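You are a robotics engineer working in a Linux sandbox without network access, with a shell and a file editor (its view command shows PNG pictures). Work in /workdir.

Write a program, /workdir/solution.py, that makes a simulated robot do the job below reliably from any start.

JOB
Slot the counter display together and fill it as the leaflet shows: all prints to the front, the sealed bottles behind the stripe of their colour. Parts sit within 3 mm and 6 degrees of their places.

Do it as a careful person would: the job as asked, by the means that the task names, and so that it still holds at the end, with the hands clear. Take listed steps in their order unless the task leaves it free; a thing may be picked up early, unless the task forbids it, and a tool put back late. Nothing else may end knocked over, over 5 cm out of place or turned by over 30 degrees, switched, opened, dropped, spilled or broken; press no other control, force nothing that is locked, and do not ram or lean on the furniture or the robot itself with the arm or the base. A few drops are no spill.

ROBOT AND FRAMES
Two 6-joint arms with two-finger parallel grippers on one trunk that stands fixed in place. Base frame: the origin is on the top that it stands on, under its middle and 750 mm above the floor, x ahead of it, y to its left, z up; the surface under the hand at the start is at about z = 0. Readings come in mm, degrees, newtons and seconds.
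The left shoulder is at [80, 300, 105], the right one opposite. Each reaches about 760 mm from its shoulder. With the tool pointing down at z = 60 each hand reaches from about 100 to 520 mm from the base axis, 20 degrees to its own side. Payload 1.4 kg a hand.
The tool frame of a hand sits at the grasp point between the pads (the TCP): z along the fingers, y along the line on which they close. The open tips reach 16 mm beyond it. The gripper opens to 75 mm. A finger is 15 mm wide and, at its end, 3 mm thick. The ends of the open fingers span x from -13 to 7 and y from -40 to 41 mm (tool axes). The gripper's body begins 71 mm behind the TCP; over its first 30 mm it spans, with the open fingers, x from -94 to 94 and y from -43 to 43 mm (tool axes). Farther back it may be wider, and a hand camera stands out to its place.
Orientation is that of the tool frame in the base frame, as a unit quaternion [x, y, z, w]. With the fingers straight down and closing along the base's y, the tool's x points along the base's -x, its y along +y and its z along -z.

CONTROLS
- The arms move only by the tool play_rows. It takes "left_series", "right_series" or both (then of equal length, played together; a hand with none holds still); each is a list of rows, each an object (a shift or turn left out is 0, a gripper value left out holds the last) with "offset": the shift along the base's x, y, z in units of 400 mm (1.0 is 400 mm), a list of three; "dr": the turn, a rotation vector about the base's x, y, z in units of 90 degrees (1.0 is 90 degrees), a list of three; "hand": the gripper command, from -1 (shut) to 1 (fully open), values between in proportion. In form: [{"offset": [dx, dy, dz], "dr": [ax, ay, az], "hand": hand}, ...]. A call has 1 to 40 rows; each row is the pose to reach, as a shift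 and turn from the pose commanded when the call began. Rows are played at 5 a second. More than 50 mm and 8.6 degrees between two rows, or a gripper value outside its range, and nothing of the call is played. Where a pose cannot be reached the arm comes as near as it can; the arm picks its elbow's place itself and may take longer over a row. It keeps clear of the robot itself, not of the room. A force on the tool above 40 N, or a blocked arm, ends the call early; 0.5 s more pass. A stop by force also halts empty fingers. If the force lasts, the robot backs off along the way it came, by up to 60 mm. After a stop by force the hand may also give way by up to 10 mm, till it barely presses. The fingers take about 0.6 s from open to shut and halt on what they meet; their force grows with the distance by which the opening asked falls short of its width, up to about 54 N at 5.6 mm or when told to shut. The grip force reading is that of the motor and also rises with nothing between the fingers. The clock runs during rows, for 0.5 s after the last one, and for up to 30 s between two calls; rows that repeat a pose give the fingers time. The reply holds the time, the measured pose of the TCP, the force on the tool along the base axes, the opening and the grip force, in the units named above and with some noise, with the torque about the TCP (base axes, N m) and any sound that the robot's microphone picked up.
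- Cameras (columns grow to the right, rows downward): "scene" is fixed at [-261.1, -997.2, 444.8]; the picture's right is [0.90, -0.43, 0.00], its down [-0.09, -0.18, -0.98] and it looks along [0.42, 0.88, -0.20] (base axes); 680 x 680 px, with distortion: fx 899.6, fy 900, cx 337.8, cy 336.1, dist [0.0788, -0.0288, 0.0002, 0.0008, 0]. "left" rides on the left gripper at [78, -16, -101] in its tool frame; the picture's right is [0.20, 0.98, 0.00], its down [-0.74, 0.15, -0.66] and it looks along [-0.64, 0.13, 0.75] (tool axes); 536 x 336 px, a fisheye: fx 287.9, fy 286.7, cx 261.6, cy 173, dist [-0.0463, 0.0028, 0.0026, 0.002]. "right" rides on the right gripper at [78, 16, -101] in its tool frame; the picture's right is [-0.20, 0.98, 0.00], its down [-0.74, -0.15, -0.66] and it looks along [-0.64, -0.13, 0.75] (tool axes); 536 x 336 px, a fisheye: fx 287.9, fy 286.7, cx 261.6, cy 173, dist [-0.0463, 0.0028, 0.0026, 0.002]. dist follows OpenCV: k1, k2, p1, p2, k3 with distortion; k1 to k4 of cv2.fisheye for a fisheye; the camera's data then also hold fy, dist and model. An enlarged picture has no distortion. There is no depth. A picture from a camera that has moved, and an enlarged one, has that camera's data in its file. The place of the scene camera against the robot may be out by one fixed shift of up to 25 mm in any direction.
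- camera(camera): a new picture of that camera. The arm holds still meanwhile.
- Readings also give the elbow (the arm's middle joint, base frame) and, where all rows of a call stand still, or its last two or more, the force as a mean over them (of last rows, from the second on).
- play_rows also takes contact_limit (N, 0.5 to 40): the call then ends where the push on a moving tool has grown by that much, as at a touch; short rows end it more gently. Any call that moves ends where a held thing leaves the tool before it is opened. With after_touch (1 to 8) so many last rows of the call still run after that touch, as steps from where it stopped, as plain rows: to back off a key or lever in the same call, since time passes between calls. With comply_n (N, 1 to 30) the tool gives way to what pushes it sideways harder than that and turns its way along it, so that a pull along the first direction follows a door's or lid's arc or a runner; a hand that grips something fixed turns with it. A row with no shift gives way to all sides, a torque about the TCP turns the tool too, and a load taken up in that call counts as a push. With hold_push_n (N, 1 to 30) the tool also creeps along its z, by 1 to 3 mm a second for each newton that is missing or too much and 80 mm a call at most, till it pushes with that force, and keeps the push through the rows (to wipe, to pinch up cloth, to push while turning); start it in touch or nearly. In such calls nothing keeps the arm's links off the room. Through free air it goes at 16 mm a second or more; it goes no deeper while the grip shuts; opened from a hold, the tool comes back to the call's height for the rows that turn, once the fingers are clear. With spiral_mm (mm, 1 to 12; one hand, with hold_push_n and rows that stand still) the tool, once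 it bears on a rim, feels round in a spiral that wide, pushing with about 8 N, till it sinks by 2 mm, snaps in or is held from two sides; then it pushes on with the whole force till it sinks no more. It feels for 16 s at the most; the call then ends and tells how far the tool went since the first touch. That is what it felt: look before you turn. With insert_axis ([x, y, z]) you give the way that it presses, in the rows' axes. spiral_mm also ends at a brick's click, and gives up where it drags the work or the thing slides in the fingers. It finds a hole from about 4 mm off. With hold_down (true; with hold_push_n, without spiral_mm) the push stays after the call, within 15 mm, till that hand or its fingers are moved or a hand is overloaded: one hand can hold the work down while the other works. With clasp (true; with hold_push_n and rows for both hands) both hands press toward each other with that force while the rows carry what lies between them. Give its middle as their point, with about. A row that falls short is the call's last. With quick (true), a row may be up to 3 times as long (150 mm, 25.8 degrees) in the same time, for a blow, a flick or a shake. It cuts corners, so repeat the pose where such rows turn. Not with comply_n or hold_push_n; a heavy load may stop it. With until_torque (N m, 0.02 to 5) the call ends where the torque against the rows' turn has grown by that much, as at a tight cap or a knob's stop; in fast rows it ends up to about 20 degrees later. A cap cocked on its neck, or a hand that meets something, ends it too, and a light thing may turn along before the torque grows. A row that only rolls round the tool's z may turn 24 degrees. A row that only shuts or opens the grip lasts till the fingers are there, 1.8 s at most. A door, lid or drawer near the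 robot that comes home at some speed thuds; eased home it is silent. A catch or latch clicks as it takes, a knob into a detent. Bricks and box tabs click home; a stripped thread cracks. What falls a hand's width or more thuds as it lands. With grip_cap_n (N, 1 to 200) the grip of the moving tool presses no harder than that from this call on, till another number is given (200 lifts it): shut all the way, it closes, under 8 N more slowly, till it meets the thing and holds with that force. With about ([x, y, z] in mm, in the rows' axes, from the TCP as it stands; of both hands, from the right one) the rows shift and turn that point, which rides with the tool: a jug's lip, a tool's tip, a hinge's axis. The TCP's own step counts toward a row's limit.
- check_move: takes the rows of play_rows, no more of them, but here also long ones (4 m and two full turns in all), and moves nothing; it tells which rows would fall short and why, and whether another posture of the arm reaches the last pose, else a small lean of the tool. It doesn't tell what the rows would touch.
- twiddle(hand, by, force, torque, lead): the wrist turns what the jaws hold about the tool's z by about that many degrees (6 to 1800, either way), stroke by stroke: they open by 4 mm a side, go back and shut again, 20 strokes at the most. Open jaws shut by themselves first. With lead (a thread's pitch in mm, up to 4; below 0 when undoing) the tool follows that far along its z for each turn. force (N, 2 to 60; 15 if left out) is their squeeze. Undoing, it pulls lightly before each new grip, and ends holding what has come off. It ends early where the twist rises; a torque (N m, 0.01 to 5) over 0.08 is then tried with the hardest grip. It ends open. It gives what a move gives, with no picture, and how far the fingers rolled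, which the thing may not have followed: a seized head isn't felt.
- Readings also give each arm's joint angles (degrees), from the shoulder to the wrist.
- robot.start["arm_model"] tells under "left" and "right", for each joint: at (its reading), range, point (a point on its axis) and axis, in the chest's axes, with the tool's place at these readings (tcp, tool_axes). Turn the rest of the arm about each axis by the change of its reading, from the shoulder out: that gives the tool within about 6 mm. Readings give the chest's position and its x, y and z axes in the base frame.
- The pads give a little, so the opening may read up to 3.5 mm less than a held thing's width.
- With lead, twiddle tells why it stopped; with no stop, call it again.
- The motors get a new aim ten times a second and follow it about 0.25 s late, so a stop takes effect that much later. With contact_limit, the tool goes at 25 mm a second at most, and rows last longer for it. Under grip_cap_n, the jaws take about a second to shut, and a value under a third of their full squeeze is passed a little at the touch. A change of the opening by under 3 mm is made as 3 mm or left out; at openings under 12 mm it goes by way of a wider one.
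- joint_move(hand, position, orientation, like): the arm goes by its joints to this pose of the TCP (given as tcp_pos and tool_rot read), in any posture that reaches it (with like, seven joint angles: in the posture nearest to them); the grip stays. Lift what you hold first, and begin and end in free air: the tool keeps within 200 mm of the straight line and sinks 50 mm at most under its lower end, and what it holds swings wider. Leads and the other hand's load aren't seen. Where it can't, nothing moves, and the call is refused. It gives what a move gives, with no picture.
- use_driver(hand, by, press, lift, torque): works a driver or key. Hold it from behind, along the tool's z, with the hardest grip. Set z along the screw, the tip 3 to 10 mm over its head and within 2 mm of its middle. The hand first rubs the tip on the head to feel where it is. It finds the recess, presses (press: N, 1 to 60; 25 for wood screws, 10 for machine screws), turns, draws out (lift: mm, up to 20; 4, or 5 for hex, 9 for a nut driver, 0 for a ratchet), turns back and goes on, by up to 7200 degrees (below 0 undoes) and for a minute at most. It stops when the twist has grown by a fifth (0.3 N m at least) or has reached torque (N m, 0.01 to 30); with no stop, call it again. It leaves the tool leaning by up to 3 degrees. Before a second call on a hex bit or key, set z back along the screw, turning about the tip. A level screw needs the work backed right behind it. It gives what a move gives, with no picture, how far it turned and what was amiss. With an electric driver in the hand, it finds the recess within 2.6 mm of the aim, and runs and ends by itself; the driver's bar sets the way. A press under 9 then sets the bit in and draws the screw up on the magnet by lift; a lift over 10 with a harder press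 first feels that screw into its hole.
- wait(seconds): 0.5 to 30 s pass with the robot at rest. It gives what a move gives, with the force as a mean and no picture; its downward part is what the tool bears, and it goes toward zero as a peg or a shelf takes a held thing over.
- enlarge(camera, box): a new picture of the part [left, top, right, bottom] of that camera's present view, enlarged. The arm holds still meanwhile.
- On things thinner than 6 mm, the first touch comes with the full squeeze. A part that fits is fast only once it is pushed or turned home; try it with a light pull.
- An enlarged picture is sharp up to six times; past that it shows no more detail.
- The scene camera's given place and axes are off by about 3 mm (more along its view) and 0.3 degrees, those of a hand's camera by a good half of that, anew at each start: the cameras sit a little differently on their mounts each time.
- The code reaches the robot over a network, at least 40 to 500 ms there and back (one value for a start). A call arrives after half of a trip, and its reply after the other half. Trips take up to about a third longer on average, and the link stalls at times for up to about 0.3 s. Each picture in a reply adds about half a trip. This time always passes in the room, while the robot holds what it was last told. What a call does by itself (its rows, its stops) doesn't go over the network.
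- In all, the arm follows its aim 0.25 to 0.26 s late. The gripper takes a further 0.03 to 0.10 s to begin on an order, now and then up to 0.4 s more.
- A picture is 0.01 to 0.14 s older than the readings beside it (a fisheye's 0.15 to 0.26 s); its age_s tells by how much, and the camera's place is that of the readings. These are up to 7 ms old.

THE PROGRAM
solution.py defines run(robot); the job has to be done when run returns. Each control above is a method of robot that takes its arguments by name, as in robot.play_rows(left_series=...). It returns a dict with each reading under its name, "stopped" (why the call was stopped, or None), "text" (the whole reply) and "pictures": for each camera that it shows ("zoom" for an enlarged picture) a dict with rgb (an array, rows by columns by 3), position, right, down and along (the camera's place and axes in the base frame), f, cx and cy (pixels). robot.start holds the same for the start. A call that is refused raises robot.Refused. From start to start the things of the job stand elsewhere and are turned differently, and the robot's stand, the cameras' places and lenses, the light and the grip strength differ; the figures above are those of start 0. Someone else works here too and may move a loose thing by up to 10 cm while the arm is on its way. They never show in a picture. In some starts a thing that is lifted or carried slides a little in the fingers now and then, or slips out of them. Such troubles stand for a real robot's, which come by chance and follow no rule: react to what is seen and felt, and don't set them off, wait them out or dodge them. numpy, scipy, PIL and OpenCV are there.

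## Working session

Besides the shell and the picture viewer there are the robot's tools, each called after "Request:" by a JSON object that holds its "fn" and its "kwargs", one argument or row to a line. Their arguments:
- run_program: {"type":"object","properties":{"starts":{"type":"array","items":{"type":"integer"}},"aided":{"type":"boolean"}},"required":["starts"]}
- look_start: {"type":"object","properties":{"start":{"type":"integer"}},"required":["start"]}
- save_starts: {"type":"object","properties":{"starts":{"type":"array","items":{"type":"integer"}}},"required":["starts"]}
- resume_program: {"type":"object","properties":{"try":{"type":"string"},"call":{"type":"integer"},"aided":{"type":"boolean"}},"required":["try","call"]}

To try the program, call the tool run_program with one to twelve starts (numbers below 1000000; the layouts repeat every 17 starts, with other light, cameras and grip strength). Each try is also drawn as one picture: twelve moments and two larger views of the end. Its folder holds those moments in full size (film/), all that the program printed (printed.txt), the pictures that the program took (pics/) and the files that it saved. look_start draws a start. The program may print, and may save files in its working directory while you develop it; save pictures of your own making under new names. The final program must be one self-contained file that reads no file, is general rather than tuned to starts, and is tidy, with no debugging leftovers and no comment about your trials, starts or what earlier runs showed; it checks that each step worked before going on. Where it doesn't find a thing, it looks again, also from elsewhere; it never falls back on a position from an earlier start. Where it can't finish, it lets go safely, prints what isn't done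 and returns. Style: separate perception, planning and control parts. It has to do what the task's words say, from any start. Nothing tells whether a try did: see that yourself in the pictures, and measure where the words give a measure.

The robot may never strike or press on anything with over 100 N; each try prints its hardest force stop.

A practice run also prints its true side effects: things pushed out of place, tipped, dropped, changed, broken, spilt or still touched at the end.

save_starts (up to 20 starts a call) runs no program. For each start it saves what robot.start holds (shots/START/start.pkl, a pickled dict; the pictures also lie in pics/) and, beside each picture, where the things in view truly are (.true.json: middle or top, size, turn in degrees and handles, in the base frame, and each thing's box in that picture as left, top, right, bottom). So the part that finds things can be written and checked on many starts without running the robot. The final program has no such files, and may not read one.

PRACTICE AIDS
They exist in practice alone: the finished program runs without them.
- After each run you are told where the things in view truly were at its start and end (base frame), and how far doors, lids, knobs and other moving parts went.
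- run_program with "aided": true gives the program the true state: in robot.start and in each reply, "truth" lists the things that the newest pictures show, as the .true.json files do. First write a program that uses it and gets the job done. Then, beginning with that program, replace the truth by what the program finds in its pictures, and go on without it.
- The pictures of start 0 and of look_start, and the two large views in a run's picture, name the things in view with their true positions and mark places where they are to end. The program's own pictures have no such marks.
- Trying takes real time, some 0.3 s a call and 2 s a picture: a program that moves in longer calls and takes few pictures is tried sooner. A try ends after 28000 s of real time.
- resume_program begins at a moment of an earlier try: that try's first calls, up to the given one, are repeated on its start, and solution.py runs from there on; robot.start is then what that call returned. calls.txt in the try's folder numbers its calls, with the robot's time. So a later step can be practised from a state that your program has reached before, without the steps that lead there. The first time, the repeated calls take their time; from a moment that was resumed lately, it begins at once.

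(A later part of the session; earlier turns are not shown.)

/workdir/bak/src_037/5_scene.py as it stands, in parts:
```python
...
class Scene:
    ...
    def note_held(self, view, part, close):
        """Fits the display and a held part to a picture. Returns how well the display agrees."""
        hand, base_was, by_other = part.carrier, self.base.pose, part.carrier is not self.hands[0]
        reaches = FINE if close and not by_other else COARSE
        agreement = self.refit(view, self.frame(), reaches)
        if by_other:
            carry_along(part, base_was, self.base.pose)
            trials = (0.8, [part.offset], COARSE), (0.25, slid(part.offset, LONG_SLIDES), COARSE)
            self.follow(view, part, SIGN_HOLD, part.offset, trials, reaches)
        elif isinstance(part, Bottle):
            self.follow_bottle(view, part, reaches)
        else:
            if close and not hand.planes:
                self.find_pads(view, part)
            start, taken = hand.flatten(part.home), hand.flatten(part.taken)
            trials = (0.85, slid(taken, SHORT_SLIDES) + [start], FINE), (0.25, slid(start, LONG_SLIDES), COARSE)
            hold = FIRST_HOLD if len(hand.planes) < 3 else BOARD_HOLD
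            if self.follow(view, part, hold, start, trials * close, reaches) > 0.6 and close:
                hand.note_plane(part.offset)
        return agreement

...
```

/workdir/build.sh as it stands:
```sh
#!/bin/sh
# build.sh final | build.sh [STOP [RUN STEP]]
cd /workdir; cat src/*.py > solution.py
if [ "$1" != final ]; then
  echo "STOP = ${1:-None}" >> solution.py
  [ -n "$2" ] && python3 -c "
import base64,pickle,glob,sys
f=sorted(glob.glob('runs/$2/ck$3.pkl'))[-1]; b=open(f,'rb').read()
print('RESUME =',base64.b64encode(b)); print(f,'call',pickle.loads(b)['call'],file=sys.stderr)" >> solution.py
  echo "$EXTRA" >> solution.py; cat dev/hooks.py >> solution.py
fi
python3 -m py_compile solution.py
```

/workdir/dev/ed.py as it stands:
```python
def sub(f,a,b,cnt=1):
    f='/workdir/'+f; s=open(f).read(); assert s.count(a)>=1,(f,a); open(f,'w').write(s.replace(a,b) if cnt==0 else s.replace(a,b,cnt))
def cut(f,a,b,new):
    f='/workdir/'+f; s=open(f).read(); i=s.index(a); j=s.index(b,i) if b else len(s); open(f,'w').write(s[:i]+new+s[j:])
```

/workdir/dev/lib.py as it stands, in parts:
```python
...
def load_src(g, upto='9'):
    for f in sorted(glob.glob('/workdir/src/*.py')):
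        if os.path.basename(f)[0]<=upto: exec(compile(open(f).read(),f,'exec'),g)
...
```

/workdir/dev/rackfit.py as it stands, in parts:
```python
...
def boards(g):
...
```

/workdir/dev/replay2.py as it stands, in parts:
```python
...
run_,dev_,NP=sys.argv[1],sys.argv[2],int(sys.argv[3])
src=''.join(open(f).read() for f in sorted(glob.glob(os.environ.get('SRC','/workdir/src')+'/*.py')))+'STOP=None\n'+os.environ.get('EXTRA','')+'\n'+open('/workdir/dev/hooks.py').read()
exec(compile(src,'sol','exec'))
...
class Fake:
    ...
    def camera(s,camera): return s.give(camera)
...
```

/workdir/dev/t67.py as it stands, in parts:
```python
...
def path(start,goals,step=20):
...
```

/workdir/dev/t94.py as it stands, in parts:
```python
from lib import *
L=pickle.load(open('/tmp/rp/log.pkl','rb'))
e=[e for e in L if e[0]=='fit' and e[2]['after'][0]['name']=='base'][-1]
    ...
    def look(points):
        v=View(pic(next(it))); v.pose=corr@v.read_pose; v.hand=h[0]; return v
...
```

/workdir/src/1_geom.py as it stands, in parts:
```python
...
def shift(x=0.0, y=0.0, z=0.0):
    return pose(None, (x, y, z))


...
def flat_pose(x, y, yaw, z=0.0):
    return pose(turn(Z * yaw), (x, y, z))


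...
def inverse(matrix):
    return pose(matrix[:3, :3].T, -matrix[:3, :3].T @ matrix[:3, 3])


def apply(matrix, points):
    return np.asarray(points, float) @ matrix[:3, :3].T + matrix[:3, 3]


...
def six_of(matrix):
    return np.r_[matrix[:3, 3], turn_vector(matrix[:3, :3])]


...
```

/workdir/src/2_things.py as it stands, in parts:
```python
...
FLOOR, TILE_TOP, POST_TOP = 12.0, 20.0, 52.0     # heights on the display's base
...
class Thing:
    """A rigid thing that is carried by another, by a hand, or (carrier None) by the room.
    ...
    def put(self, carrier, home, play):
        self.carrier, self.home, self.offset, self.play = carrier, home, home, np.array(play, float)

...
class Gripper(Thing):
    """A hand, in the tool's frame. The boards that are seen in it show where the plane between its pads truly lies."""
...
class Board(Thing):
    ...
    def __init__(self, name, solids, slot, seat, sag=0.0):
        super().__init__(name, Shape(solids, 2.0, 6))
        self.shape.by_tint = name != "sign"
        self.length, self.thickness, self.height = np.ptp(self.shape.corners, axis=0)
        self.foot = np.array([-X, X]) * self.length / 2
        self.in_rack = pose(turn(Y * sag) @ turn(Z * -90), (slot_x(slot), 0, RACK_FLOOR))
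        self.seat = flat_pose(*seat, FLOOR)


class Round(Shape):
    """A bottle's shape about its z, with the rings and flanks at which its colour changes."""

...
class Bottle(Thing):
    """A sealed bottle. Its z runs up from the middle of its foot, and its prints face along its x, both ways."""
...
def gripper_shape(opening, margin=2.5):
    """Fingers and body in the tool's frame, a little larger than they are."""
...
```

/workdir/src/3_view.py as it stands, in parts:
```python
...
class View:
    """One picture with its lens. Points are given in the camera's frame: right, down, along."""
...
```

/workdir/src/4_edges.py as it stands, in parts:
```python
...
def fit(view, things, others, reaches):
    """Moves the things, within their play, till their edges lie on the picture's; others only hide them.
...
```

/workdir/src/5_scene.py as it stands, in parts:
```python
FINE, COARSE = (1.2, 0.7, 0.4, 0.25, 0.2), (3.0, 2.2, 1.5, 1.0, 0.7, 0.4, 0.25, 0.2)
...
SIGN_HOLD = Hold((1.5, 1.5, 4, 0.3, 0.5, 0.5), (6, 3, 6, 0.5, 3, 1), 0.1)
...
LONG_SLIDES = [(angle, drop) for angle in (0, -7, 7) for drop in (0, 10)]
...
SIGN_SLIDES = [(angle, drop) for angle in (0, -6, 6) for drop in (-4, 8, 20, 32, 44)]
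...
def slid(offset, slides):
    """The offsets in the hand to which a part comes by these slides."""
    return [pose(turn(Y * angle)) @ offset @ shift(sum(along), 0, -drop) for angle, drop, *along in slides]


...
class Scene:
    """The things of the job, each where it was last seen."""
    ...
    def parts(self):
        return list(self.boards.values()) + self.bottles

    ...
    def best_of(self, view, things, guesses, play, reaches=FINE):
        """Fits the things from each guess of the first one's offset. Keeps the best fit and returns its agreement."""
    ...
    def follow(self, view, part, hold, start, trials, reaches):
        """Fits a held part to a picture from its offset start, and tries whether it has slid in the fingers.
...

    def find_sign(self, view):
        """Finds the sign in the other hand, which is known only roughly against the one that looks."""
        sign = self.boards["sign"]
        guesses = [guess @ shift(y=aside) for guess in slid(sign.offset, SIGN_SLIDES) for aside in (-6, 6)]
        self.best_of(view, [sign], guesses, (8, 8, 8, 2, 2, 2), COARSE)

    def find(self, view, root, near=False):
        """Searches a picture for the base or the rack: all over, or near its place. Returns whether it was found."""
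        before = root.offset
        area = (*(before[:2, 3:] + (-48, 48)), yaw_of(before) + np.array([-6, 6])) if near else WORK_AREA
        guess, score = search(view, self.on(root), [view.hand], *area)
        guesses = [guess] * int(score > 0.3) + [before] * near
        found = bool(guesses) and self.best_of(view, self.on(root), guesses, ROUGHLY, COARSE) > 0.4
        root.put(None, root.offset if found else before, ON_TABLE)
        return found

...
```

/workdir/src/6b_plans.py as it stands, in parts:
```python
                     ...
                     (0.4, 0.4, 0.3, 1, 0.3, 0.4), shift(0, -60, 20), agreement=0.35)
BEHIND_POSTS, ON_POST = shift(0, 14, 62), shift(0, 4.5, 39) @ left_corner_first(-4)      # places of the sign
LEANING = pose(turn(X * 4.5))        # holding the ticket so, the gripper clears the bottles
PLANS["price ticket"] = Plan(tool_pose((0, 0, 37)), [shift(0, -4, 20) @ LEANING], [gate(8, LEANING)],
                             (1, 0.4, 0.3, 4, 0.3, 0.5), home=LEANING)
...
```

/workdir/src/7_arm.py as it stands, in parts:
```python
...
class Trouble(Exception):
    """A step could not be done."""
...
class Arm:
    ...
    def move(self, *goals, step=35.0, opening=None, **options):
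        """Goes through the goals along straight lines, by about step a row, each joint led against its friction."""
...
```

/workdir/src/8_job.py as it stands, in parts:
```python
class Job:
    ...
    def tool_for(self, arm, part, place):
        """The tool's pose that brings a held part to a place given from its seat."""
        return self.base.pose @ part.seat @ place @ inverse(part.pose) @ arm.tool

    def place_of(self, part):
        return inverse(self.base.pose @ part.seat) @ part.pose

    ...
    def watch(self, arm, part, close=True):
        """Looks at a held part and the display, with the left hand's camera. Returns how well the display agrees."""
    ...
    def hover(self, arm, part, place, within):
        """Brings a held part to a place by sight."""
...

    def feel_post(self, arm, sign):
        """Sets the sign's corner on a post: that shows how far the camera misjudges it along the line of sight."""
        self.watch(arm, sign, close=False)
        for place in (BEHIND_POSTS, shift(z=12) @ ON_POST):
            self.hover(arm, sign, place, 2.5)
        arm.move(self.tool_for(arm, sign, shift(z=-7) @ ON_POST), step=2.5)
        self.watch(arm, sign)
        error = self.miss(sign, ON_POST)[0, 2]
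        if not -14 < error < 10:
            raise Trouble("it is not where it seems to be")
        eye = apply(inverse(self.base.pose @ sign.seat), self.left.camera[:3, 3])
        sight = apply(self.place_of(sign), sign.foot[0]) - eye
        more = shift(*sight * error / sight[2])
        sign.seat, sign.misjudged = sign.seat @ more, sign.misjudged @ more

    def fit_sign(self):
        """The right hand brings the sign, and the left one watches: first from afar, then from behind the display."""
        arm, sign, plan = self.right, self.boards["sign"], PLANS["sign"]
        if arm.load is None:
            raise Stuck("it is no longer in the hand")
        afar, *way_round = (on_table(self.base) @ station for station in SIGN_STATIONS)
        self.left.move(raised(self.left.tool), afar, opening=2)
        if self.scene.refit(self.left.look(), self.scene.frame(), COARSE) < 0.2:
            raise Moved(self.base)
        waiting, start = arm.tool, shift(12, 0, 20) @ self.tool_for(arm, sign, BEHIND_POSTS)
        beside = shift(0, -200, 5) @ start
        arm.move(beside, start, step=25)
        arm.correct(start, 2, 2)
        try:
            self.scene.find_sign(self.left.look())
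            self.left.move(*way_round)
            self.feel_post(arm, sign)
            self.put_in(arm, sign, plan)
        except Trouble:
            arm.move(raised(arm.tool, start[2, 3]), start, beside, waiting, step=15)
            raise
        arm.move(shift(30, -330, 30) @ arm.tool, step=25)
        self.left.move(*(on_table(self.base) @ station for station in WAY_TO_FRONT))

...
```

View /workdir/v/a.png

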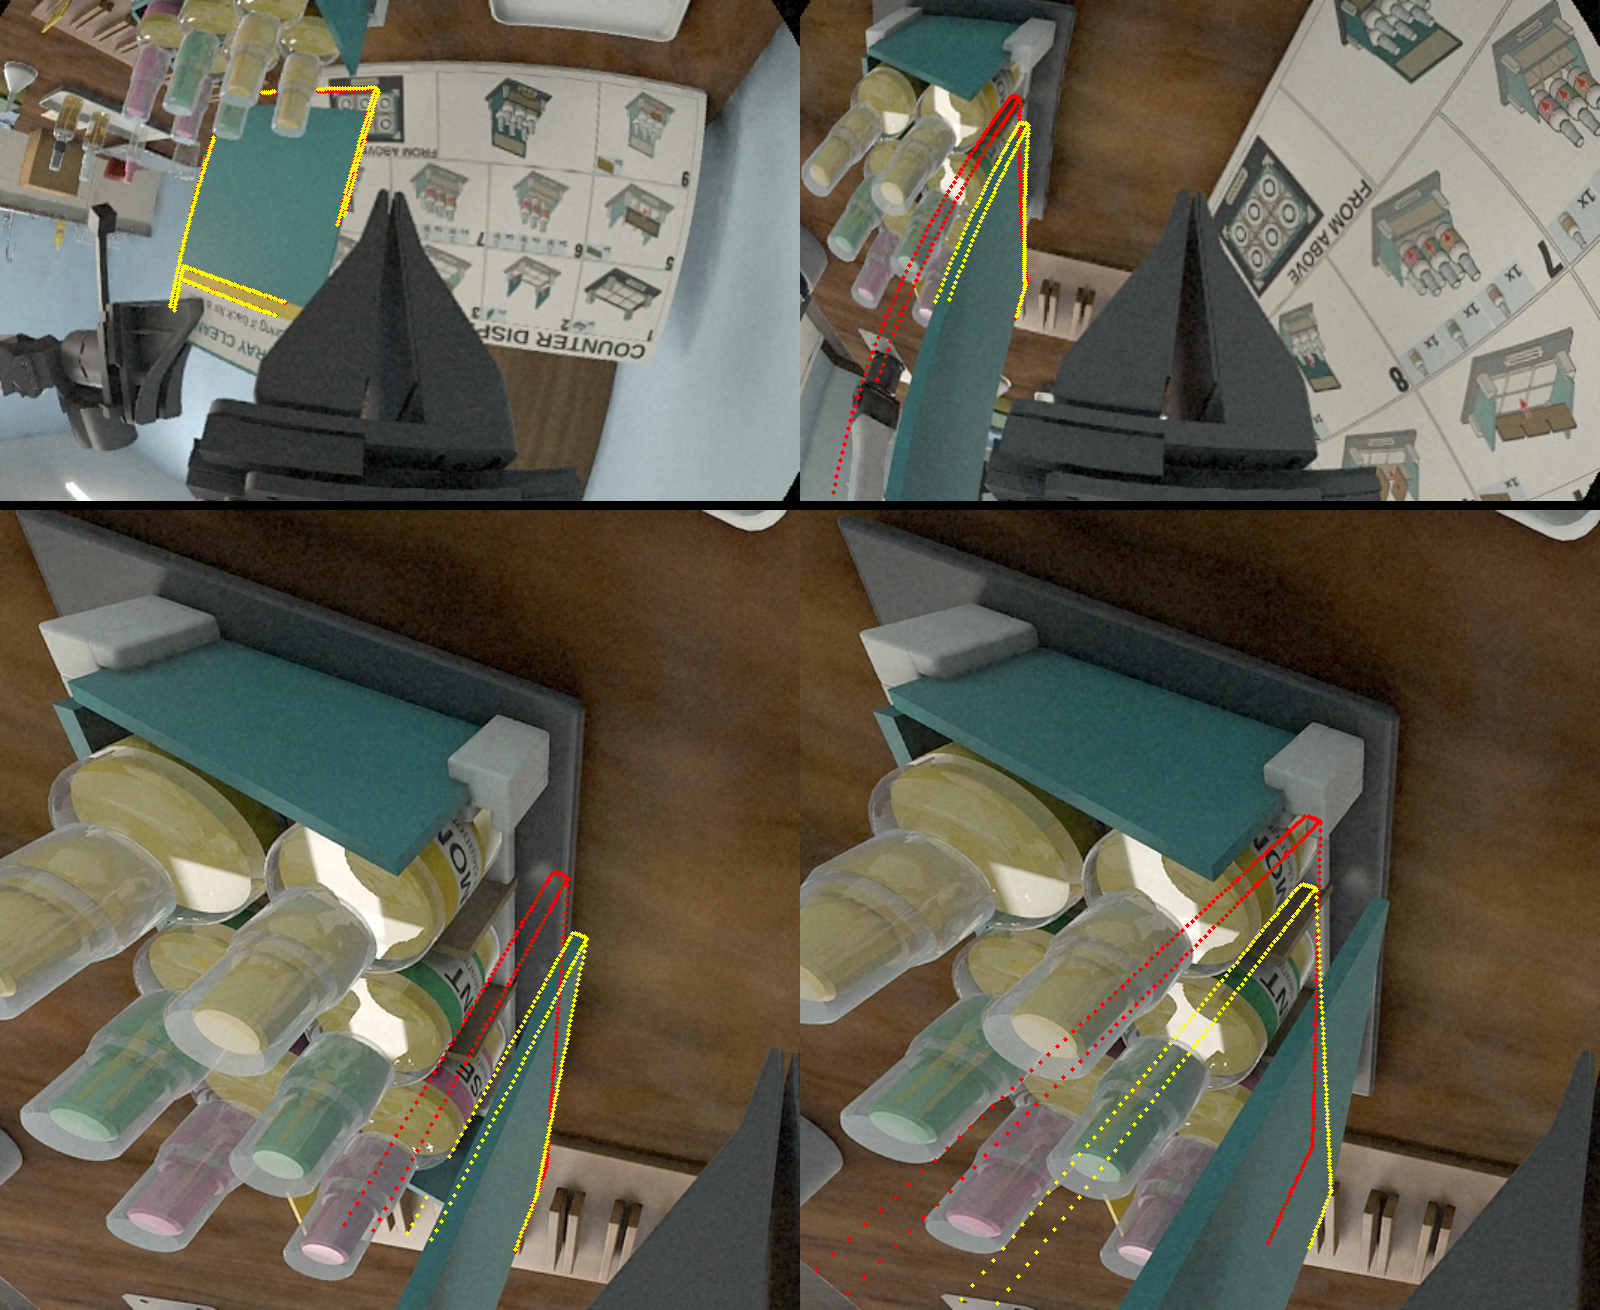

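```bash
cd /workdir; cp bak/src_037/5_scene.py src/5_scene.py; cat > /tmp/e.py <<'E'
import sys; sys.path.insert(0,'/workdir/dev')
from ed import sub,cut
sub('src/5_scene.py','''            trials = (0.8, [part.offset], COARSE), (0.25, slid(part.offset, LONG_SLIDES), COARSE)
            self.follow(view, part, SIGN_HOLD, part.offset, trials, reaches)
''','''            around = [guess @ shift(y=aside) for guess in slid(part.offset, LONG_SLIDES) for aside in (0, -12, 12)]
            trials = (0.8, [part.offset], COARSE), (0.35, around, COARSE)
            if self.follow(view, part, SIGN_HOLD, part.offset, trials, reaches) < 0.25:
                raise Trouble("it is lost from sight")
''')
cut('src/8_job.py','    def feel_post(self','    def fit_sign(self','''    def feel_post(self, arm, sign):
        """Sets the sign's corner on a post: that shows how far the camera misjudges it along the line of sight.

        The corner comes down slanting to the front, and farther so where it is seen to pass behind the post.
        """
        self.watch(arm, sign, close=False)
        for forward in (0, 2.5, 4):
            for place in (BEHIND_POSTS, shift(0, -forward, 12) @ ON_POST):
                self.hover(arm, sign, place, 2.5)
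            arm.move(self.tool_for(arm, sign, shift(0, -2.5 - forward, -7) @ ON_POST), step=2.5)
            self.watch(arm, sign)
            miss = self.miss(sign, ON_POST)[0]
            eye = apply(inverse(self.base.pose @ sign.seat), self.left.camera[:3, 3])
            sight = apply(self.place_of(sign), sign.foot[0]) - eye
            error = sight * miss[2] / sight[2]
            if miss[1] - error[1] < POST_BACK and abs(error[2]) < 13:
                sign.misjudge(shift(*error))
                return
        raise Trouble("it is not where it seems to be")

''')
sub('src/8_job.py','''        afar, *way_round = (on_table''','''        sign.misjudge(np.eye(4))
        afar, *way_round = (on_table''')
sub('src/2_things.py','''        self.seat = flat_pose(*seat, FLOOR)
''','''        self.seat = flat_pose(*seat, FLOOR)

    def misjudge(self, error):
        self.seat, self.misjudged = self.seat @ inverse(self.misjudged) @ error, error
''')
sub('src/6b_plans.py','''      # places of the sign
''','''      # places of the sign
POST_BACK = 6.0                      # so far behind ON_POST the sign's corner still bears on the post
''')
E
python3 /tmp/e.py; export OMP_NUM_THREADS=1; 
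(JUMP=505 timeout 300 python3 dev/replay.py 038_start122 122 400 > /tmp/rp122.log 2>&1 &
JUMP=590 timeout 300 python3 dev/replay2.py 038_start133 133 400 > /tmp/rp133.log 2>&1 ; wait)
awk '/PIC 505/{p=1} p' /tmp/rp/trace.txt | grep -v "base" | cut -c1-130 | head -32; echo ======; awk '/PIC 590/{p=1} p' /tmp/rp2/trace.txt | grep -v "base" | cut -c1-130 | head -50
```

```text
  PIC 505_left.png = call 33
  move 34 r [362. 199. 251.] miss [-0. -0. -0. -0.  0. -0.] dq [0. 0. 0. 0. 0. 0.] sag [ 0.1  0.7 -0.8  0.5 -0.3 -0.2]
  PIC 509_left.png = call 35
  best_of 35 sign 30 0.81 play 8 [-16.   -9.9  -0.1   0.5   5.5   3.4]
  move 36 l [428. 313. 151.] miss [-0.9  1.7  1.1 -0.2 -0.2  0.1] dq [-0.4 -0.4  0.2 -0.  -0.2 -0.3] sag [-0.   0.1 -0.2  0.1 -0. 
  PIC 512_left.png = call 37
  best_of 37 sign 1 0.22 play 1.5 [-0.7 -0.7  0.  -0.   0.1  0.1]
  best_of 37 sign 1 0.21 play 6 [-1.3 -0.5  0.6 -0.   0.3  0.1]
  best_of 37 sign 18 0.45 play 6 [ 7.7 10.2 -1.1 -0.1 -2.8 -0.9]
    at [-9.  17.9 87.3 -9.3 23.6 81.2] rot [0.4 2.7 2.5] hand [ 41.5   2.  158.8  98.4  -1.9 148.1] F [-0.4  0.  -0.1]
  move 38 r [355. 198. 231.] miss [-0. -0.  0.  0. -0.  0.] dq [0. 0. 0. 0. 0. 0.] sag [ 0.1  0.7 -0.8  0.5 -0.3 -0.2]
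  PIC 515_zoom.png = call 39
  best_of 39 sign 1 0.32 play 1.5 [ 1.  -1.4  4.8 -0.1 -0.1  0. ]
  best_of 39 sign 1 0.33 play 6 [ 1.9 -2.1  3.1 -0.2 -0.  -0.1]
  best_of 39 sign 18 0.38 play 6 [ 4.5 10.9 -9.7 -0.1 -0.7 -0.2]
    at [ 1.  12.6 66.6  1.  12.6 66.9] rot [-0.1 -0.1  0. ] hand [ 40.2   2.7 154.   98.4  -2.  148.2] F [-0.4  0.  -0.1]
  move 40 r [349. 219. 226.] miss [-0. -0. -0. -0.  0. -0.] dq [0. 0. 0. 0. 0. 0.] sag [ 0.1  0.7 -0.8  0.5 -0.3 -0.2]
  PIC 518_zoom.png = call 41
  best_of 41 sign 1 0.20 play 1.5 [ 0.9  0.7  0.7 -0.  -0.1 -0.1]
  best_of 41 sign 1 0.19 play 6 [ 2.3 -0.2  1.1 -0.  -0.1 -0.1]
  best_of 41 sign 18 0.27 play 6 [ 0.9  0.5 -9.8 -0.   0.  -0.3]
  move 42 r [ 475. -156.  200.] miss [-0. -0.  0. -0.  0. -0.] dq [-0.  0.  0.  0.  0.  0.] sag [ 0.1  0.7 -0.8  0.5 -0.3 -0.2]
  TROUBLE 42 Trouble('it is lost from sight')
STEP 14 fit the sign call 42 t 0.0
  move 43 l [252. 376. 200.] miss [ 0.  0.  0.  0. -0. -0.] dq [0. 0. 0. 0. 0. 0.] sag [-0.   0.1 -0.2  0.1 -0.  -0.1]
Traceback (most recent call last):
  File "sol", line 2061, in f
  File "sol", line 1703, in fit_sign
  File "sol", line 1350, in look
  File "sol", line 1933, in call
  File "/workdir/dev/replay.py", line 48, in camera
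    def camera(s,camera): return s.give(camera)
======
  PIC 590_left.png = call 33
  move 34 r [364. 200. 252.] miss [-0. -0. -0. -0.  0.  0.] dq [0. 0. 0. 0. 0. 0.] sag [ 0.1  0.4 -0.5  0.6 -0.2 -0.2]
  PIC 594_left.png = call 35
  best_of 35 sign 30 0.75 play 8 [  4.7   8.2 -13.2  -0.5  -1.   -0.6]
  move 36 l [428. 314. 153.] miss [-1.3  0.3  3.2  0.4 -4.3 -0.3] dq [-0.   0.  -0.8  1.   0.  -0.5] sag [-0.2  0.4 -0.6 -0.1 -0.2
  PIC 596_left.png = call 37
  best_of 37 sign 1 0.67 play 1.5 [-0.7 -0.7 -0.8  0.   0.1  0.2]
  best_of 37 sign 1 0.70 play 6 [-0.5 -0.7 -0.4  0.1 -0.5  0.2]
    at [ 3.8 27.9 71.   3.7 27.  73.1] rot [-0.5 -0.9 -0.4] hand [  40.4   -5.6  168.9 -104.     0.8 -146.1] F [0.8 0.  0.5]
  move 38 r [349. 201. 242.] miss [ 0.  0. -0. -0.  0.  0.] dq [0. 0. 0. 0. 0. 0.] sag [ 0.1  0.4 -0.5  0.6 -0.2 -0.2]
  PIC 600_zoom.png = call 39
  best_of 39 sign 1 0.43 play 1.5 [-1.2 -1.3  0.5 -0.1  0.2  0.3]
  best_of 39 sign 1 0.45 play 6 [-3.8 -0.4  2.7 -0.1  0.2 -0.1]
    at [-1.2 12.4 62.7 -1.2 13.  62.3] rot [-0.1  0.2  0.3] hand [  40.9   -4.9  167.8 -104.     1.  -146.5] F [0.8 0.  0.5]
  move 40 r [343. 222. 241.] miss [-0. -0. -0. -0.  0.  0.] dq [0. 0. 0. 0. 0. 0.] sag [ 0.1  0.4 -0.5  0.6 -0.2 -0.2]
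  PIC 603_zoom.png = call 41
  best_of 41 sign 1 0.71 play 1.5 [ 2.4  1.3 -0.9  0.3 -0.8 -0.3]
  best_of 41 sign 1 0.71 play 6 [ 3.2  0.9 -2.1  0.1 -1.3 -0.2]
    at [-1.5  6.1 49.5 -2.4  5.6 64.7] rot [-0.6 -6.8 -0.3] hand [  41.1   -5.   168.3 -105.     0.3 -145.7] F [0.8 0.  0.5]
  move 42 r [341. 222. 222.] miss [ 0.  0. -0. -0.  0. -0.] dq [0. 0. 0. 0. 0. 0.] sag [ 0.1  0.4 -0.5  0.6 -0.2 -0.2]
  PIC 605_zoom.png = call 43
  best_of 43 sign 1 0.07 play 1.5 [ 1.   1.1 -0.1  0.1 -0.2 -0.2]
  best_of 43 sign 1 0.59 play 6 [-0.9  6.4 -3.7  0.4  0.1 -0.5]
    at [-4.5  8.9 28.2 -5.2  8.  41.5] rot [-0.6 -5.9 -0.4] hand [  42.1   -9.7  171.9 -104.9   -0.8 -145.6] F [0.8 0.  0.5]
  move 44 r [345. 199. 245.] miss [-0.  0. -0. -0.  0.  0.] dq [0. 0. 0. 0. 0. 0.] sag [ 0.1  0.4 -0.5  0.6 -0.2 -0.2]
Traceback (most recent call last):
  File "sol", line 2061, in f
  File "sol", line 1712, in fit_sign
  File "sol", line 1965, in g
  File "sol", line 1683, in feel_post
  File "sol", line 1555, in hover
  File "sol", line 1965, in g
  File "sol", line 1544, in watch
  File "sol", line 1357, in look
  File "sol", line 1933, in call
  File "/workdir/dev/replay2.py", line 49, in enlarge
    def enlarge(s,camera,box): return s.give('zoom')
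                                      ~~~~~~^^^^^^^^
  File "/workdir/dev/replay2.py", line 45, in give
    if s.k>NP or key not in f: raise RuntimeError('end of replay at %s (asked %s)'%(f,key))
                               ^^^^^^^^^^^^^^^^^^^^^^^^^^^^^^^^^^^^^^^^^^^^^^^^^^^^^^^^^^^^
RuntimeError: end of replay at /workdir/runs/038_start133/pics/606_left.png (asked zoom)

END call 45 t 0.0 cpu 88.869172505
```

```bash
cd /workdir; cat > /tmp/ov2.py <<'E'
import glob,pickle,json,sys,os,time
src=''.join(open(f).read() for f in sorted(glob.glob('/workdir/src/*.py')))
exec(compile(src,'sol','exec'))
np.set_printoptions(precision=1,suppress=True,linewidth=200)
LOG=pickle.load(open('/tmp/rp/log.pkl','rb'))
def pic(f):
    d=json.load(open(f[:-4]+'.json')); d['rgb']=cv2.imread(f)[...,::-1].copy(); return d
sc=Scene([Gripper(),Gripper()]); sign=sc.boards['sign']
by={t.name:t for t in [sc.base,sc.rack]+sc.parts()}
def fits(call): return [e for e in LOG if e[0]=='fit' and e[1]==call and e[2]['after'][0]['name']=='sign']
def rel(e,P):
    base=[o for o in e[2]['others'] if o['name']=='base'][0]['pose']; return inverse(base@sign.seat)@P
far=sorted(fits(35),key=lambda e:-e[3])
for e in far[:14]: print('far %.2f'%e[3],six_of(rel(e,e[2]['after'][0]['pose'])))
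e=fits(37)[0]; d=e[2]
v=View(pic('/workdir/runs/038_start122/pics/512_left.png')); v.pose=d['camera']
others=[]
for o in d['others']:
    t=by.get(o['name']) or (Bottle(o['name'].split()[0]) if 'bottle' in o['name'] else Thing('g',gripper_shape(o['opening'])))
    t.put(None,o['pose'],(1,)*6); others.append(t)
b=d['before'][0]; hand=Gripper(); hand.offset=b['pose']@inverse(b['offset'])
def go(off):
    sign.put(hand,off,SIGN_HOLD.slid); q=fit(v,[sign],others,COARSE); return q,six_of(rel(e,sign.pose))
best=far[0][2]['after'][0]['pose']
for f in far[:14]: print('rival %.2f -> %.2f'%(f[3],go(b['offset']@inverse(best)@f[2]['after'][0]['pose'])[0]),six_of(rel(e,sign.pose)))
for x in (-20,-10,0,10,20):
    print(x,' | '.join('%.2f %s'%go(b['offset']@shift(x,y)) for y in (-12,0,12)))
E
OMP_NUM_THREADS=1 timeout 300 python3 /tmp/ov2.py
```

```text
far 0.81 [-16.1  10.1  85.9   0.5   5.5   3.4]
far 0.80 [-14.6  12.1  86.2   0.5   5.6   2.8]
far 0.80 [-13.9  13.2  86.4   0.3   5.8   2.4]
far 0.80 [-16.4   9.8  85.9   0.6   5.5   3.5]
far 0.78 [-20.5   8.3  86.1   0.3   5.9   1.9]
far 0.78 [-10.7  17.5  87.    0.1   6.    1. ]
far 0.77 [-21.    8.   86.1   0.3   5.9   1.9]
far 0.77 [-21.    6.5  85.8   0.5   5.7   3. ]
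far 0.36 [-10.   23.1  54.1   0.    6.   -0.7]
far 0.36 [-5.7 27.1 53.4  1.9  3.7 -1.2]
far 0.34 [-12.2  22.2  54.1   0.    6.1  -1.4]
far 0.32 [-5.1 27.7 53.5  2.4  3.3 -1.1]
far 0.30 [-5.3 26.3 55.5  2.9  2.6 -0.5]
far 0.28 [-7.4 23.5 57.9  2.8  2.7  0.3]
rival 0.81 -> 0.21 [-17.3   9.6  86.6   0.5   5.8   3.5]
rival 0.80 -> 0.17 [-14.3  13.7  82.8   0.6   4.7   2.5]
rival 0.80 -> 0.22 [-13.6  15.1  85.3   0.3   6.4   2. ]
rival 0.80 -> 0.21 [-17.3   9.6  86.5   0.6   5.9   3.5]
rival 0.78 -> 0.21 [-18.7   8.7  86.2   0.3   5.9   1.9]
rival 0.78 -> 0.41 [-9.2 19.9 82.9  0.5  3.9  2. ]
rival 0.77 -> 0.19 [-19.2   7.3  86.    0.3   5.1   2. ]
rival 0.77 -> 0.18 [-17.8   7.3  85.2   0.5   5.1   2.8]
rival 0.36 -> 0.33 [-6.  23.6 53.4 -0.1  5.4 -1.2]
rival 0.36 -> 0.31 [-7.2 27.3 54.2  1.9  4.5 -1.1]
rival 0.34 -> 0.16 [-11.5  22.1  53.7   0.1   5.4  -1.1]
rival 0.32 -> 0.29 [-5.2 27.4 54.8  2.3  3.8 -1. ]
rival 0.30 -> 0.23 [-3.8 26.8 54.7  2.9  2.  -0.6]
rival 0.28 -> 0.16 [-7.2 24.1 57.8  2.8  2.5  0.5]
-20 0.14 [-29.2  -1.5  83.6   0.7   3.5   3.2] | 0.21 [-33.5   8.9  89.7   0.4   5.8   3.3] | 0.34 [-29.8  20.1  85.6   0.6   3.    3.5]
-10 0.17 [-20.1  -1.6  85.9   0.6   4.6   3.3] | 0.11 [-25.1   9.2  87.5   0.5   5.4   3.5] | 0.25 [-23.6  22.2  87.    0.6   5.    3.5]
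0 0.21 [-18.1  -3.9  89.3   0.4   6.2   3.6] | 0.21 [-17.3   9.6  86.6   0.5   5.8   3.5] | 0.45 [-9.2 20.8 84.3  0.4  2.7  2.5]
10 0.18 [-0.6 -0.9 82.4  0.7  3.1  3.4] | 0.19 [-3.2 11.6 85.2  0.5  5.4  3.3] | 0.42 [-8.2 20.1 81.1  0.6  4.1  3. ]
20 0.13 [ 6.9 -1.  83.   0.6  3.9  3.5] | 0.24 [ 7.  12.  83.   0.6  4.5  3.3] | 0.46 [ 8.3 23.7 86.5  0.3  5.5  2.8]
```

```bash
cd /workdir; cp bak/src_037/5_scene.py src/5_scene.py; cat > /tmp/e.py <<'E'
import sys; sys.path.insert(0,'/workdir/dev')
from ed import sub,cut
sub('src/5_scene.py','''            trials = (0.8, [part.offset], COARSE), (0.25, slid(part.offset, LONG_SLIDES), COARSE)
            self.follow(view, part, SIGN_HOLD, part.offset, trials, reaches)
''','''            self.follow_sign(view, part)
''')
cut('src/5_scene.py','    def find_sign(self','    def find(self','''    def follow_sign(self, view, sign):
        """Fits the sign to a picture. Where it agrees badly, it is searched for anew from where it was gripped."""
        trials = (0.8, [sign.offset], COARSE), (0.25, slid(sign.offset, LONG_SLIDES), COARSE)
        agreement = self.follow(view, sign, SIGN_HOLD, sign.offset, trials, COARSE)
        found = agreement > 0.4 or self.find_sign(view, sign, sign.taken)
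        if not found and agreement < 0.25:
            raise Trouble("it is lost from sight")

    def find_sign(self, view, sign, start):
        """Searches for the sign in the other hand, which is known only roughly. Returns whether it was found."""
        before = sign.offset
        guesses = [guess @ shift(y=aside) for guess in slid(start, SIGN_SLIDES) for aside in (-6, 6)]
        found = self.best_of(view, [sign], guesses, (8, 8, 8, 2, 2, 2), COARSE) > 0.5
        sign.home = sign.offset = sign.offset if found else before
        return found

''')
sub('src/8_job.py','self.scene.find_sign(self.left.look())','self.scene.find_sign(self.left.look(), sign, sign.offset)')
E
python3 /tmp/e.py; export OMP_NUM_THREADS=1; 
(JUMP=505 timeout 300 python3 dev/replay.py 038_start122 122 400 > /tmp/rp122.log 2>&1 &
JUMP=590 timeout 300 python3 dev/replay2.py 038_start133 133 400 > /tmp/rp133.log 2>&1 ; wait)
awk '/PIC 505/{p=1} p' /tmp/rp/trace.txt | grep -v "base" | cut -c1-130 | head -40; echo ======; awk '/PIC 590/{p=1} p' /tmp/rp2/trace.txt | grep -v "base" | cut -c1-130 | head -26; diff -r src bak/src_037
```

```text
  PIC 505_left.png = call 33
  move 34 r [362. 199. 251.] miss [-0. -0. -0. -0.  0. -0.] dq [0. 0. 0. 0. 0. 0.] sag [ 0.1  0.7 -0.8  0.5 -0.3 -0.2]
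  PIC 509_left.png = call 35
  best_of 35 sign 30 0.81 play 8 [-16.   -9.9  -0.1   0.5   5.5   3.4]
  move 36 l [428. 313. 151.] miss [-0.9  1.7  1.1 -0.2 -0.2  0.1] dq [-0.4 -0.4  0.2 -0.  -0.2 -0.3] sag [-0.   0.1 -0.2  0.1 -0. 
  PIC 512_left.png = call 37
  best_of 37 sign 1 0.22 play 1.5 [-0.7 -0.7  0.  -0.   0.1  0.1]
  best_of 37 sign 1 0.21 play 6 [-1.3 -0.5  0.6 -0.   0.3  0.1]
  best_of 37 sign 6 0.21 play 6 [ 20.3  -2.3 -11.9  -0.5  -6.8   0.2]
  best_of 37 sign 30 0.67 play 8 [-7.4  8.2 11.3 -0.5  5.  -0.9]
    at [ -7.2  27.2 101.6  -7.6  25.3  90.8] rot [-0.3  4.8 -0.9] hand [  35.    -2.9  148.2  -96.3   -0.2 -150.8] F [-0.4  0.  -0
  move 38 r [350. 204. 221.] miss [-0. -0.  0.  0. -0. -0.] dq [0. 0. 0. 0. 0. 0.] sag [ 0.1  0.7 -0.8  0.5 -0.3 -0.2]
  PIC 515_zoom.png = call 39
  best_of 39 sign 1 0.32 play 1.5 [ 0.9 -1.4  4.8 -0.1 -0.1  0.1]
  best_of 39 sign 1 0.33 play 6 [ 1.8 -2.   3.3 -0.2 -0.  -0.1]
  best_of 39 sign 30 0.39 play 8 [ 19.4  13.8 -46.8   0.3  -6.5  -3.6]
    at [ 0.9 12.5 66.6  0.9 12.7 66.9] rot [-0.1 -0.1  0.1] hand [  33.7   -2.1  143.4  -96.3   -0.1 -150.8] F [-0.4  0.  -0.1]
  move 40 r [344. 225. 215.] miss [-0. -0. -0. -0.  0. -0.] dq [0. 0. 0. 0. 0. 0.] sag [ 0.1  0.7 -0.8  0.5 -0.3 -0.2]
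  PIC 518_zoom.png = call 41
  best_of 41 sign 1 0.19 play 1.5 [ 0.9  0.7  0.7 -0.  -0.  -0.1]
  best_of 41 sign 1 0.19 play 6 [ 2.3 -0.1  1.1 -0.  -0.1 -0. ]
  best_of 41 sign 6 0.27 play 6 [ 0.9  0.5 -9.8 -0.   0.  -0.3]
  best_of 41 sign 30 0.25 play 8 [-20.6  17.  -41.8   1.3   5.5   0.2]
  move 42 r [ 475. -156.  200.] miss [-0. -0.  0. -0.  0. -0.] dq [-0.  0.  0.  0. -0.  0.] sag [ 0.1  0.7 -0.8  0.5 -0.3 -0.2]
  TROUBLE 42 Trouble('it is lost from sight')
STEP 14 fit the sign call 42 t 0.0
  move 43 l [252. 376. 200.] miss [ 0.  0.  0.  0. -0. -0.] dq [0. 0. 0. 0. 0. 0.] sag [-0.   0.1 -0.2  0.1 -0.  -0.1]
Traceback (most recent call last):
  File "sol", line 2068, in f
  File "sol", line 1710, in fit_sign
  File "sol", line 1357, in look
  File "sol", line 1940, in call
  File "/workdir/dev/replay.py", line 48, in camera
    def camera(s,camera): return s.give(camera)
                                 ~~~~~~^^^^^^^^
  File "/workdir/dev/replay.py", line 45, in give
    if s.k>NP or key not in f: raise RuntimeError('end of replay at %s (asked %s)'%(f,key))
                               ^^^^^^^^^^^^^^^^^^^^^^^^^^^^^^^^^^^^^^^^^^^^^^^^^^^^^^^^^^^^
RuntimeError: end of replay at /workdir/runs/038_start122/pics/521_zoom.png (asked left)

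======
  PIC 590_left.png = call 33
  move 34 r [364. 200. 252.] miss [-0. -0. -0. -0.  0.  0.] dq [0. 0. 0. 0. 0. 0.] sag [ 0.1  0.4 -0.5  0.6 -0.2 -0.2]
  PIC 594_left.png = call 35
  best_of 35 sign 30 0.75 play 8 [  4.7   8.2 -13.2  -0.5  -1.   -0.6]
  move 36 l [428. 314. 153.] miss [-1.3  0.3  3.2  0.4 -4.3 -0.3] dq [-0.   0.  -0.8  1.   0.  -0.5] sag [-0.2  0.4 -0.6 -0.1 -0.2
  PIC 596_left.png = call 37
  best_of 37 sign 1 0.67 play 1.5 [-0.7 -0.7 -0.8  0.   0.1  0.2]
  best_of 37 sign 1 0.70 play 6 [-0.5 -0.7 -0.4  0.1 -0.5  0.2]
    at [ 3.8 27.9 71.   3.7 27.  73.1] rot [-0.5 -0.9 -0.4] hand [  40.4   -5.6  168.9 -104.     0.8 -146.1] F [0.8 0.  0.5]
  move 38 r [349. 201. 242.] miss [ 0.  0. -0. -0.  0.  0.] dq [0. 0. 0. 0. 0. 0.] sag [ 0.1  0.4 -0.5  0.6 -0.2 -0.2]
  PIC 600_zoom.png = call 39
  best_of 39 sign 1 0.43 play 1.5 [-1.2 -1.3  0.5 -0.1  0.2  0.3]
  best_of 39 sign 1 0.45 play 6 [-3.8 -0.4  2.7 -0.1  0.2 -0.1]
    at [-1.2 12.4 62.7 -1.2 13.  62.3] rot [-0.1  0.2  0.3] hand [  40.9   -4.9  167.8 -104.     1.  -146.5] F [0.8 0.  0.5]
  move 40 r [343. 222. 241.] miss [-0. -0. -0. -0.  0.  0.] dq [0. 0. 0. 0. 0. 0.] sag [ 0.1  0.4 -0.5  0.6 -0.2 -0.2]
  PIC 603_zoom.png = call 41
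  best_of 41 sign 1 0.71 play 1.5 [ 2.4  1.3 -0.9  0.3 -0.8 -0.3]
  best_of 41 sign 1 0.71 play 6 [ 3.2  0.9 -2.1  0.1 -1.3 -0.2]
    at [-1.5  6.1 49.5 -2.4  5.6 64.7] rot [-0.6 -6.8 -0.3] hand [  41.1   -5.   168.3 -105.     0.3 -145.7] F [0.8 0.  0.5]
  move 42 r [341. 222. 222.] miss [ 0.  0. -0. -0.  0. -0.] dq [0. 0. 0. 0. 0. 0.] sag [ 0.1  0.4 -0.5  0.6 -0.2 -0.2]
  PIC 605_zoom.png = call 43
  best_of 43 sign 1 0.07 play 1.5 [ 1.   1.1 -0.1  0.1 -0.2 -0.2]
  best_of 43 sign 1 0.59 play 6 [-0.9  6.4 -3.7  0.4  0.1 -0.5]
    at [-4.5  8.9 28.2 -5.2  8.  41.5] rot [-0.6 -5.9 -0.4] hand [  42.1   -9.7  171.9 -104.9   -0.8 -145.6] F [0.8 0.  0.5]
  move 44 r [345. 199. 245.] miss [-0.  0. -0. -0.  0.  0.] dq [0. 0. 0. 0. 0. 0.] sag [ 0.1  0.4 -0.5  0.6 -0.2 -0.2]
Traceback (most recent call last):
diff -r src/2_things.py bak/src_037/2_things.py
86,88d85
<     def misjudge(self, error):
<         self.seat, self.misjudged = self.seat @ inverse(self.misjudged) @ error, error
< 
diff -r src/5_scene.py bak/src_037/5_scene.py
122c122,123
<             self.follow_sign(view, part)
---
>             trials = (0.8, [part.offset], COARSE), (0.25, slid(part.offset, LONG_SLIDES), COARSE)
>             self.follow(view, part, SIGN_HOLD, part.offset, trials, reaches)
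143,157c144,148
<     def follow_sign(self, view, sign):
<         """Fits the sign to a picture. Where it agrees badly, it is searched for anew from where it was gripped."""
<         trials = (0.8, [sign.offset], COARSE), (0.25, slid(sign.offset, LONG_SLIDES), COARSE)
<         agreement = self.follow(view, sign, SIGN_HOLD, sign.offset, trials, COARSE)
<         found = agreement > 0.4 or self.find_sign(view, sign, sign.taken)
<         if not found and agreement < 0.25:
<             raise Trouble("it is lost from sight")
< 
<     def find_sign(self, view, sign, start):
<         """Searches for the sign in the other hand, which is known only roughly. Returns whether it was found."""
<         before = sign.offset
<         guesses = [guess @ shift(y=aside) for guess in slid(start, SIGN_SLIDES) for aside in (-6, 6)]
<         found = self.best_of(view, [sign], guesses, (8, 8, 8, 2, 2, 2), COARSE) > 0.5
<         sign.home = sign.offset = sign.offset if found else before
<         return found
---
>     def find_sign(self, view):
>         """Finds the sign in the other hand, which is known only roughly against the one that looks."""
>         sign = self.boards["sign"]
>         guesses = [guess @ shift(y=aside) for guess in slid(sign.offset, SIGN_SLIDES) for aside in (-6, 6)]
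>         self.best_of(view, [sign], guesses, (8, 8, 8, 2, 2, 2), COARSE)
diff -r src/6b_plans.py bak/src_037/6b_plans.py
56d55
< POST_BACK = 6.0                      # so far behind ON_POST the sign's corner still bears on the post
diff -r src/8_job.py bak/src_037/8_job.py
215,218c215
<         """Sets the sign's corner on a post: that shows how far the camera misjudges it along the line of sight.
< 
<         The corner comes down slanting to the front, and farther so where it is seen to pass behind the post.
<         """
---
>         """Sets the sign's corner on a post: that shows how far the camera misjudges it along the line of sight."""
220,232c217,227
<         for forward in (0, 2.5, 4):
<             for place in (BEHIND_POSTS, shift(0, -forward, 12) @ ON_POST):
<                 self.hover(arm, sign, place, 2.5)
<             arm.move(self.tool_for(arm, sign, shift(0, -2.5 - forward, -7) @ ON_POST), step=2.5)
<             self.watch(arm, sign)
<             miss = self.miss(sign, ON_POST)[0]
<             eye = apply(inverse(self.base.pose @ sign.seat), self.left.camera[:3, 3])
<             sight = apply(self.place_of(sign), sign.foot[0]) - eye
<             error = sight * miss[2] / sight[2]
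<             if miss[1] - error[1] < POST_BACK and abs(error[2]) < 13:
<                 sign.misjudge(shift(*error))
<                 return
<         raise Trouble("it is not where it seems to be")
---
>         for place in (BEHIND_POSTS, shift(z=12) @ ON_POST):
>             self.hover(arm, sign, place, 2.5)
>         arm.move(self.tool_for(arm, sign, shift(z=-7) @ ON_POST), step=2.5)
>         self.watch(arm, sign)
>         error = self.miss(sign, ON_POST)[0, 2]
>         if not -14 < error < 10:
>             raise Trouble("it is not where it seems to be")
>         eye = apply(inverse(self.base.pose @ sign.seat), self.left.camera[:3, 3])
>         sight = apply(self.place_of(sign), sign.foot[0]) - eye
>         more = shift(*sight * error / sight[2])
>         sign.seat, sign.misjudged = sign.seat @ more, sign.misjudged @ more
239d233
<         sign.misjudge(np.eye(4))
249c243
<             self.scene.find_sign(self.left.look(), sign, sign.offset)
---
>             self.scene.find_sign(self.left.look())
```

```bash
cd /workdir; ./build.sh final; python3 -m py_compile solution.py && python3 -c "import solution" && echo ok; python3 -m pyflakes solution.py 2>&1 | head; awk 'length>120' solution.py | head; grep -n "find_sign\|misjudge\|POST_BACK" solution.py; cp solution.py bak/final_039.py; rm -rf bak/src_039; cp -r src bak/src_039
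```

```text
ok
python3.13: No module named pyflakes
210:    misjudged is by how much the camera places a held part wrongly; its seat is moved by as much.
214:        self.name, self.shape, self.taken, self.misjudged = name, shape, None, np.eye(4)
266:    def misjudge(self, error):
267:        self.seat, self.misjudged = self.seat @ inverse(self.misjudged) @ error, error
875:        found = agreement > 0.4 or self.find_sign(view, sign, sign.taken)
879:    def find_sign(self, view, sign, start):
1164:POST_BACK = 6.0                      # so far behind ON_POST the sign's corner still bears on the post
1607:        """Looks whether a part that was let go sits in its place, which the camera may or may not misjudge now."""
1608:        places = np.eye(4), inverse(part.misjudged)
1683:        """Sets the sign's corner on a post: that shows how far the camera misjudges it along the line of sight.
1697:            if miss[1] - error[1] < POST_BACK and abs(error[2]) < 13:
1698:                sign.misjudge(shift(*error))
1707:        sign.misjudge(np.eye(4))
1717:            self.scene.find_sign(self.left.look(), sign, sign.offset)
```

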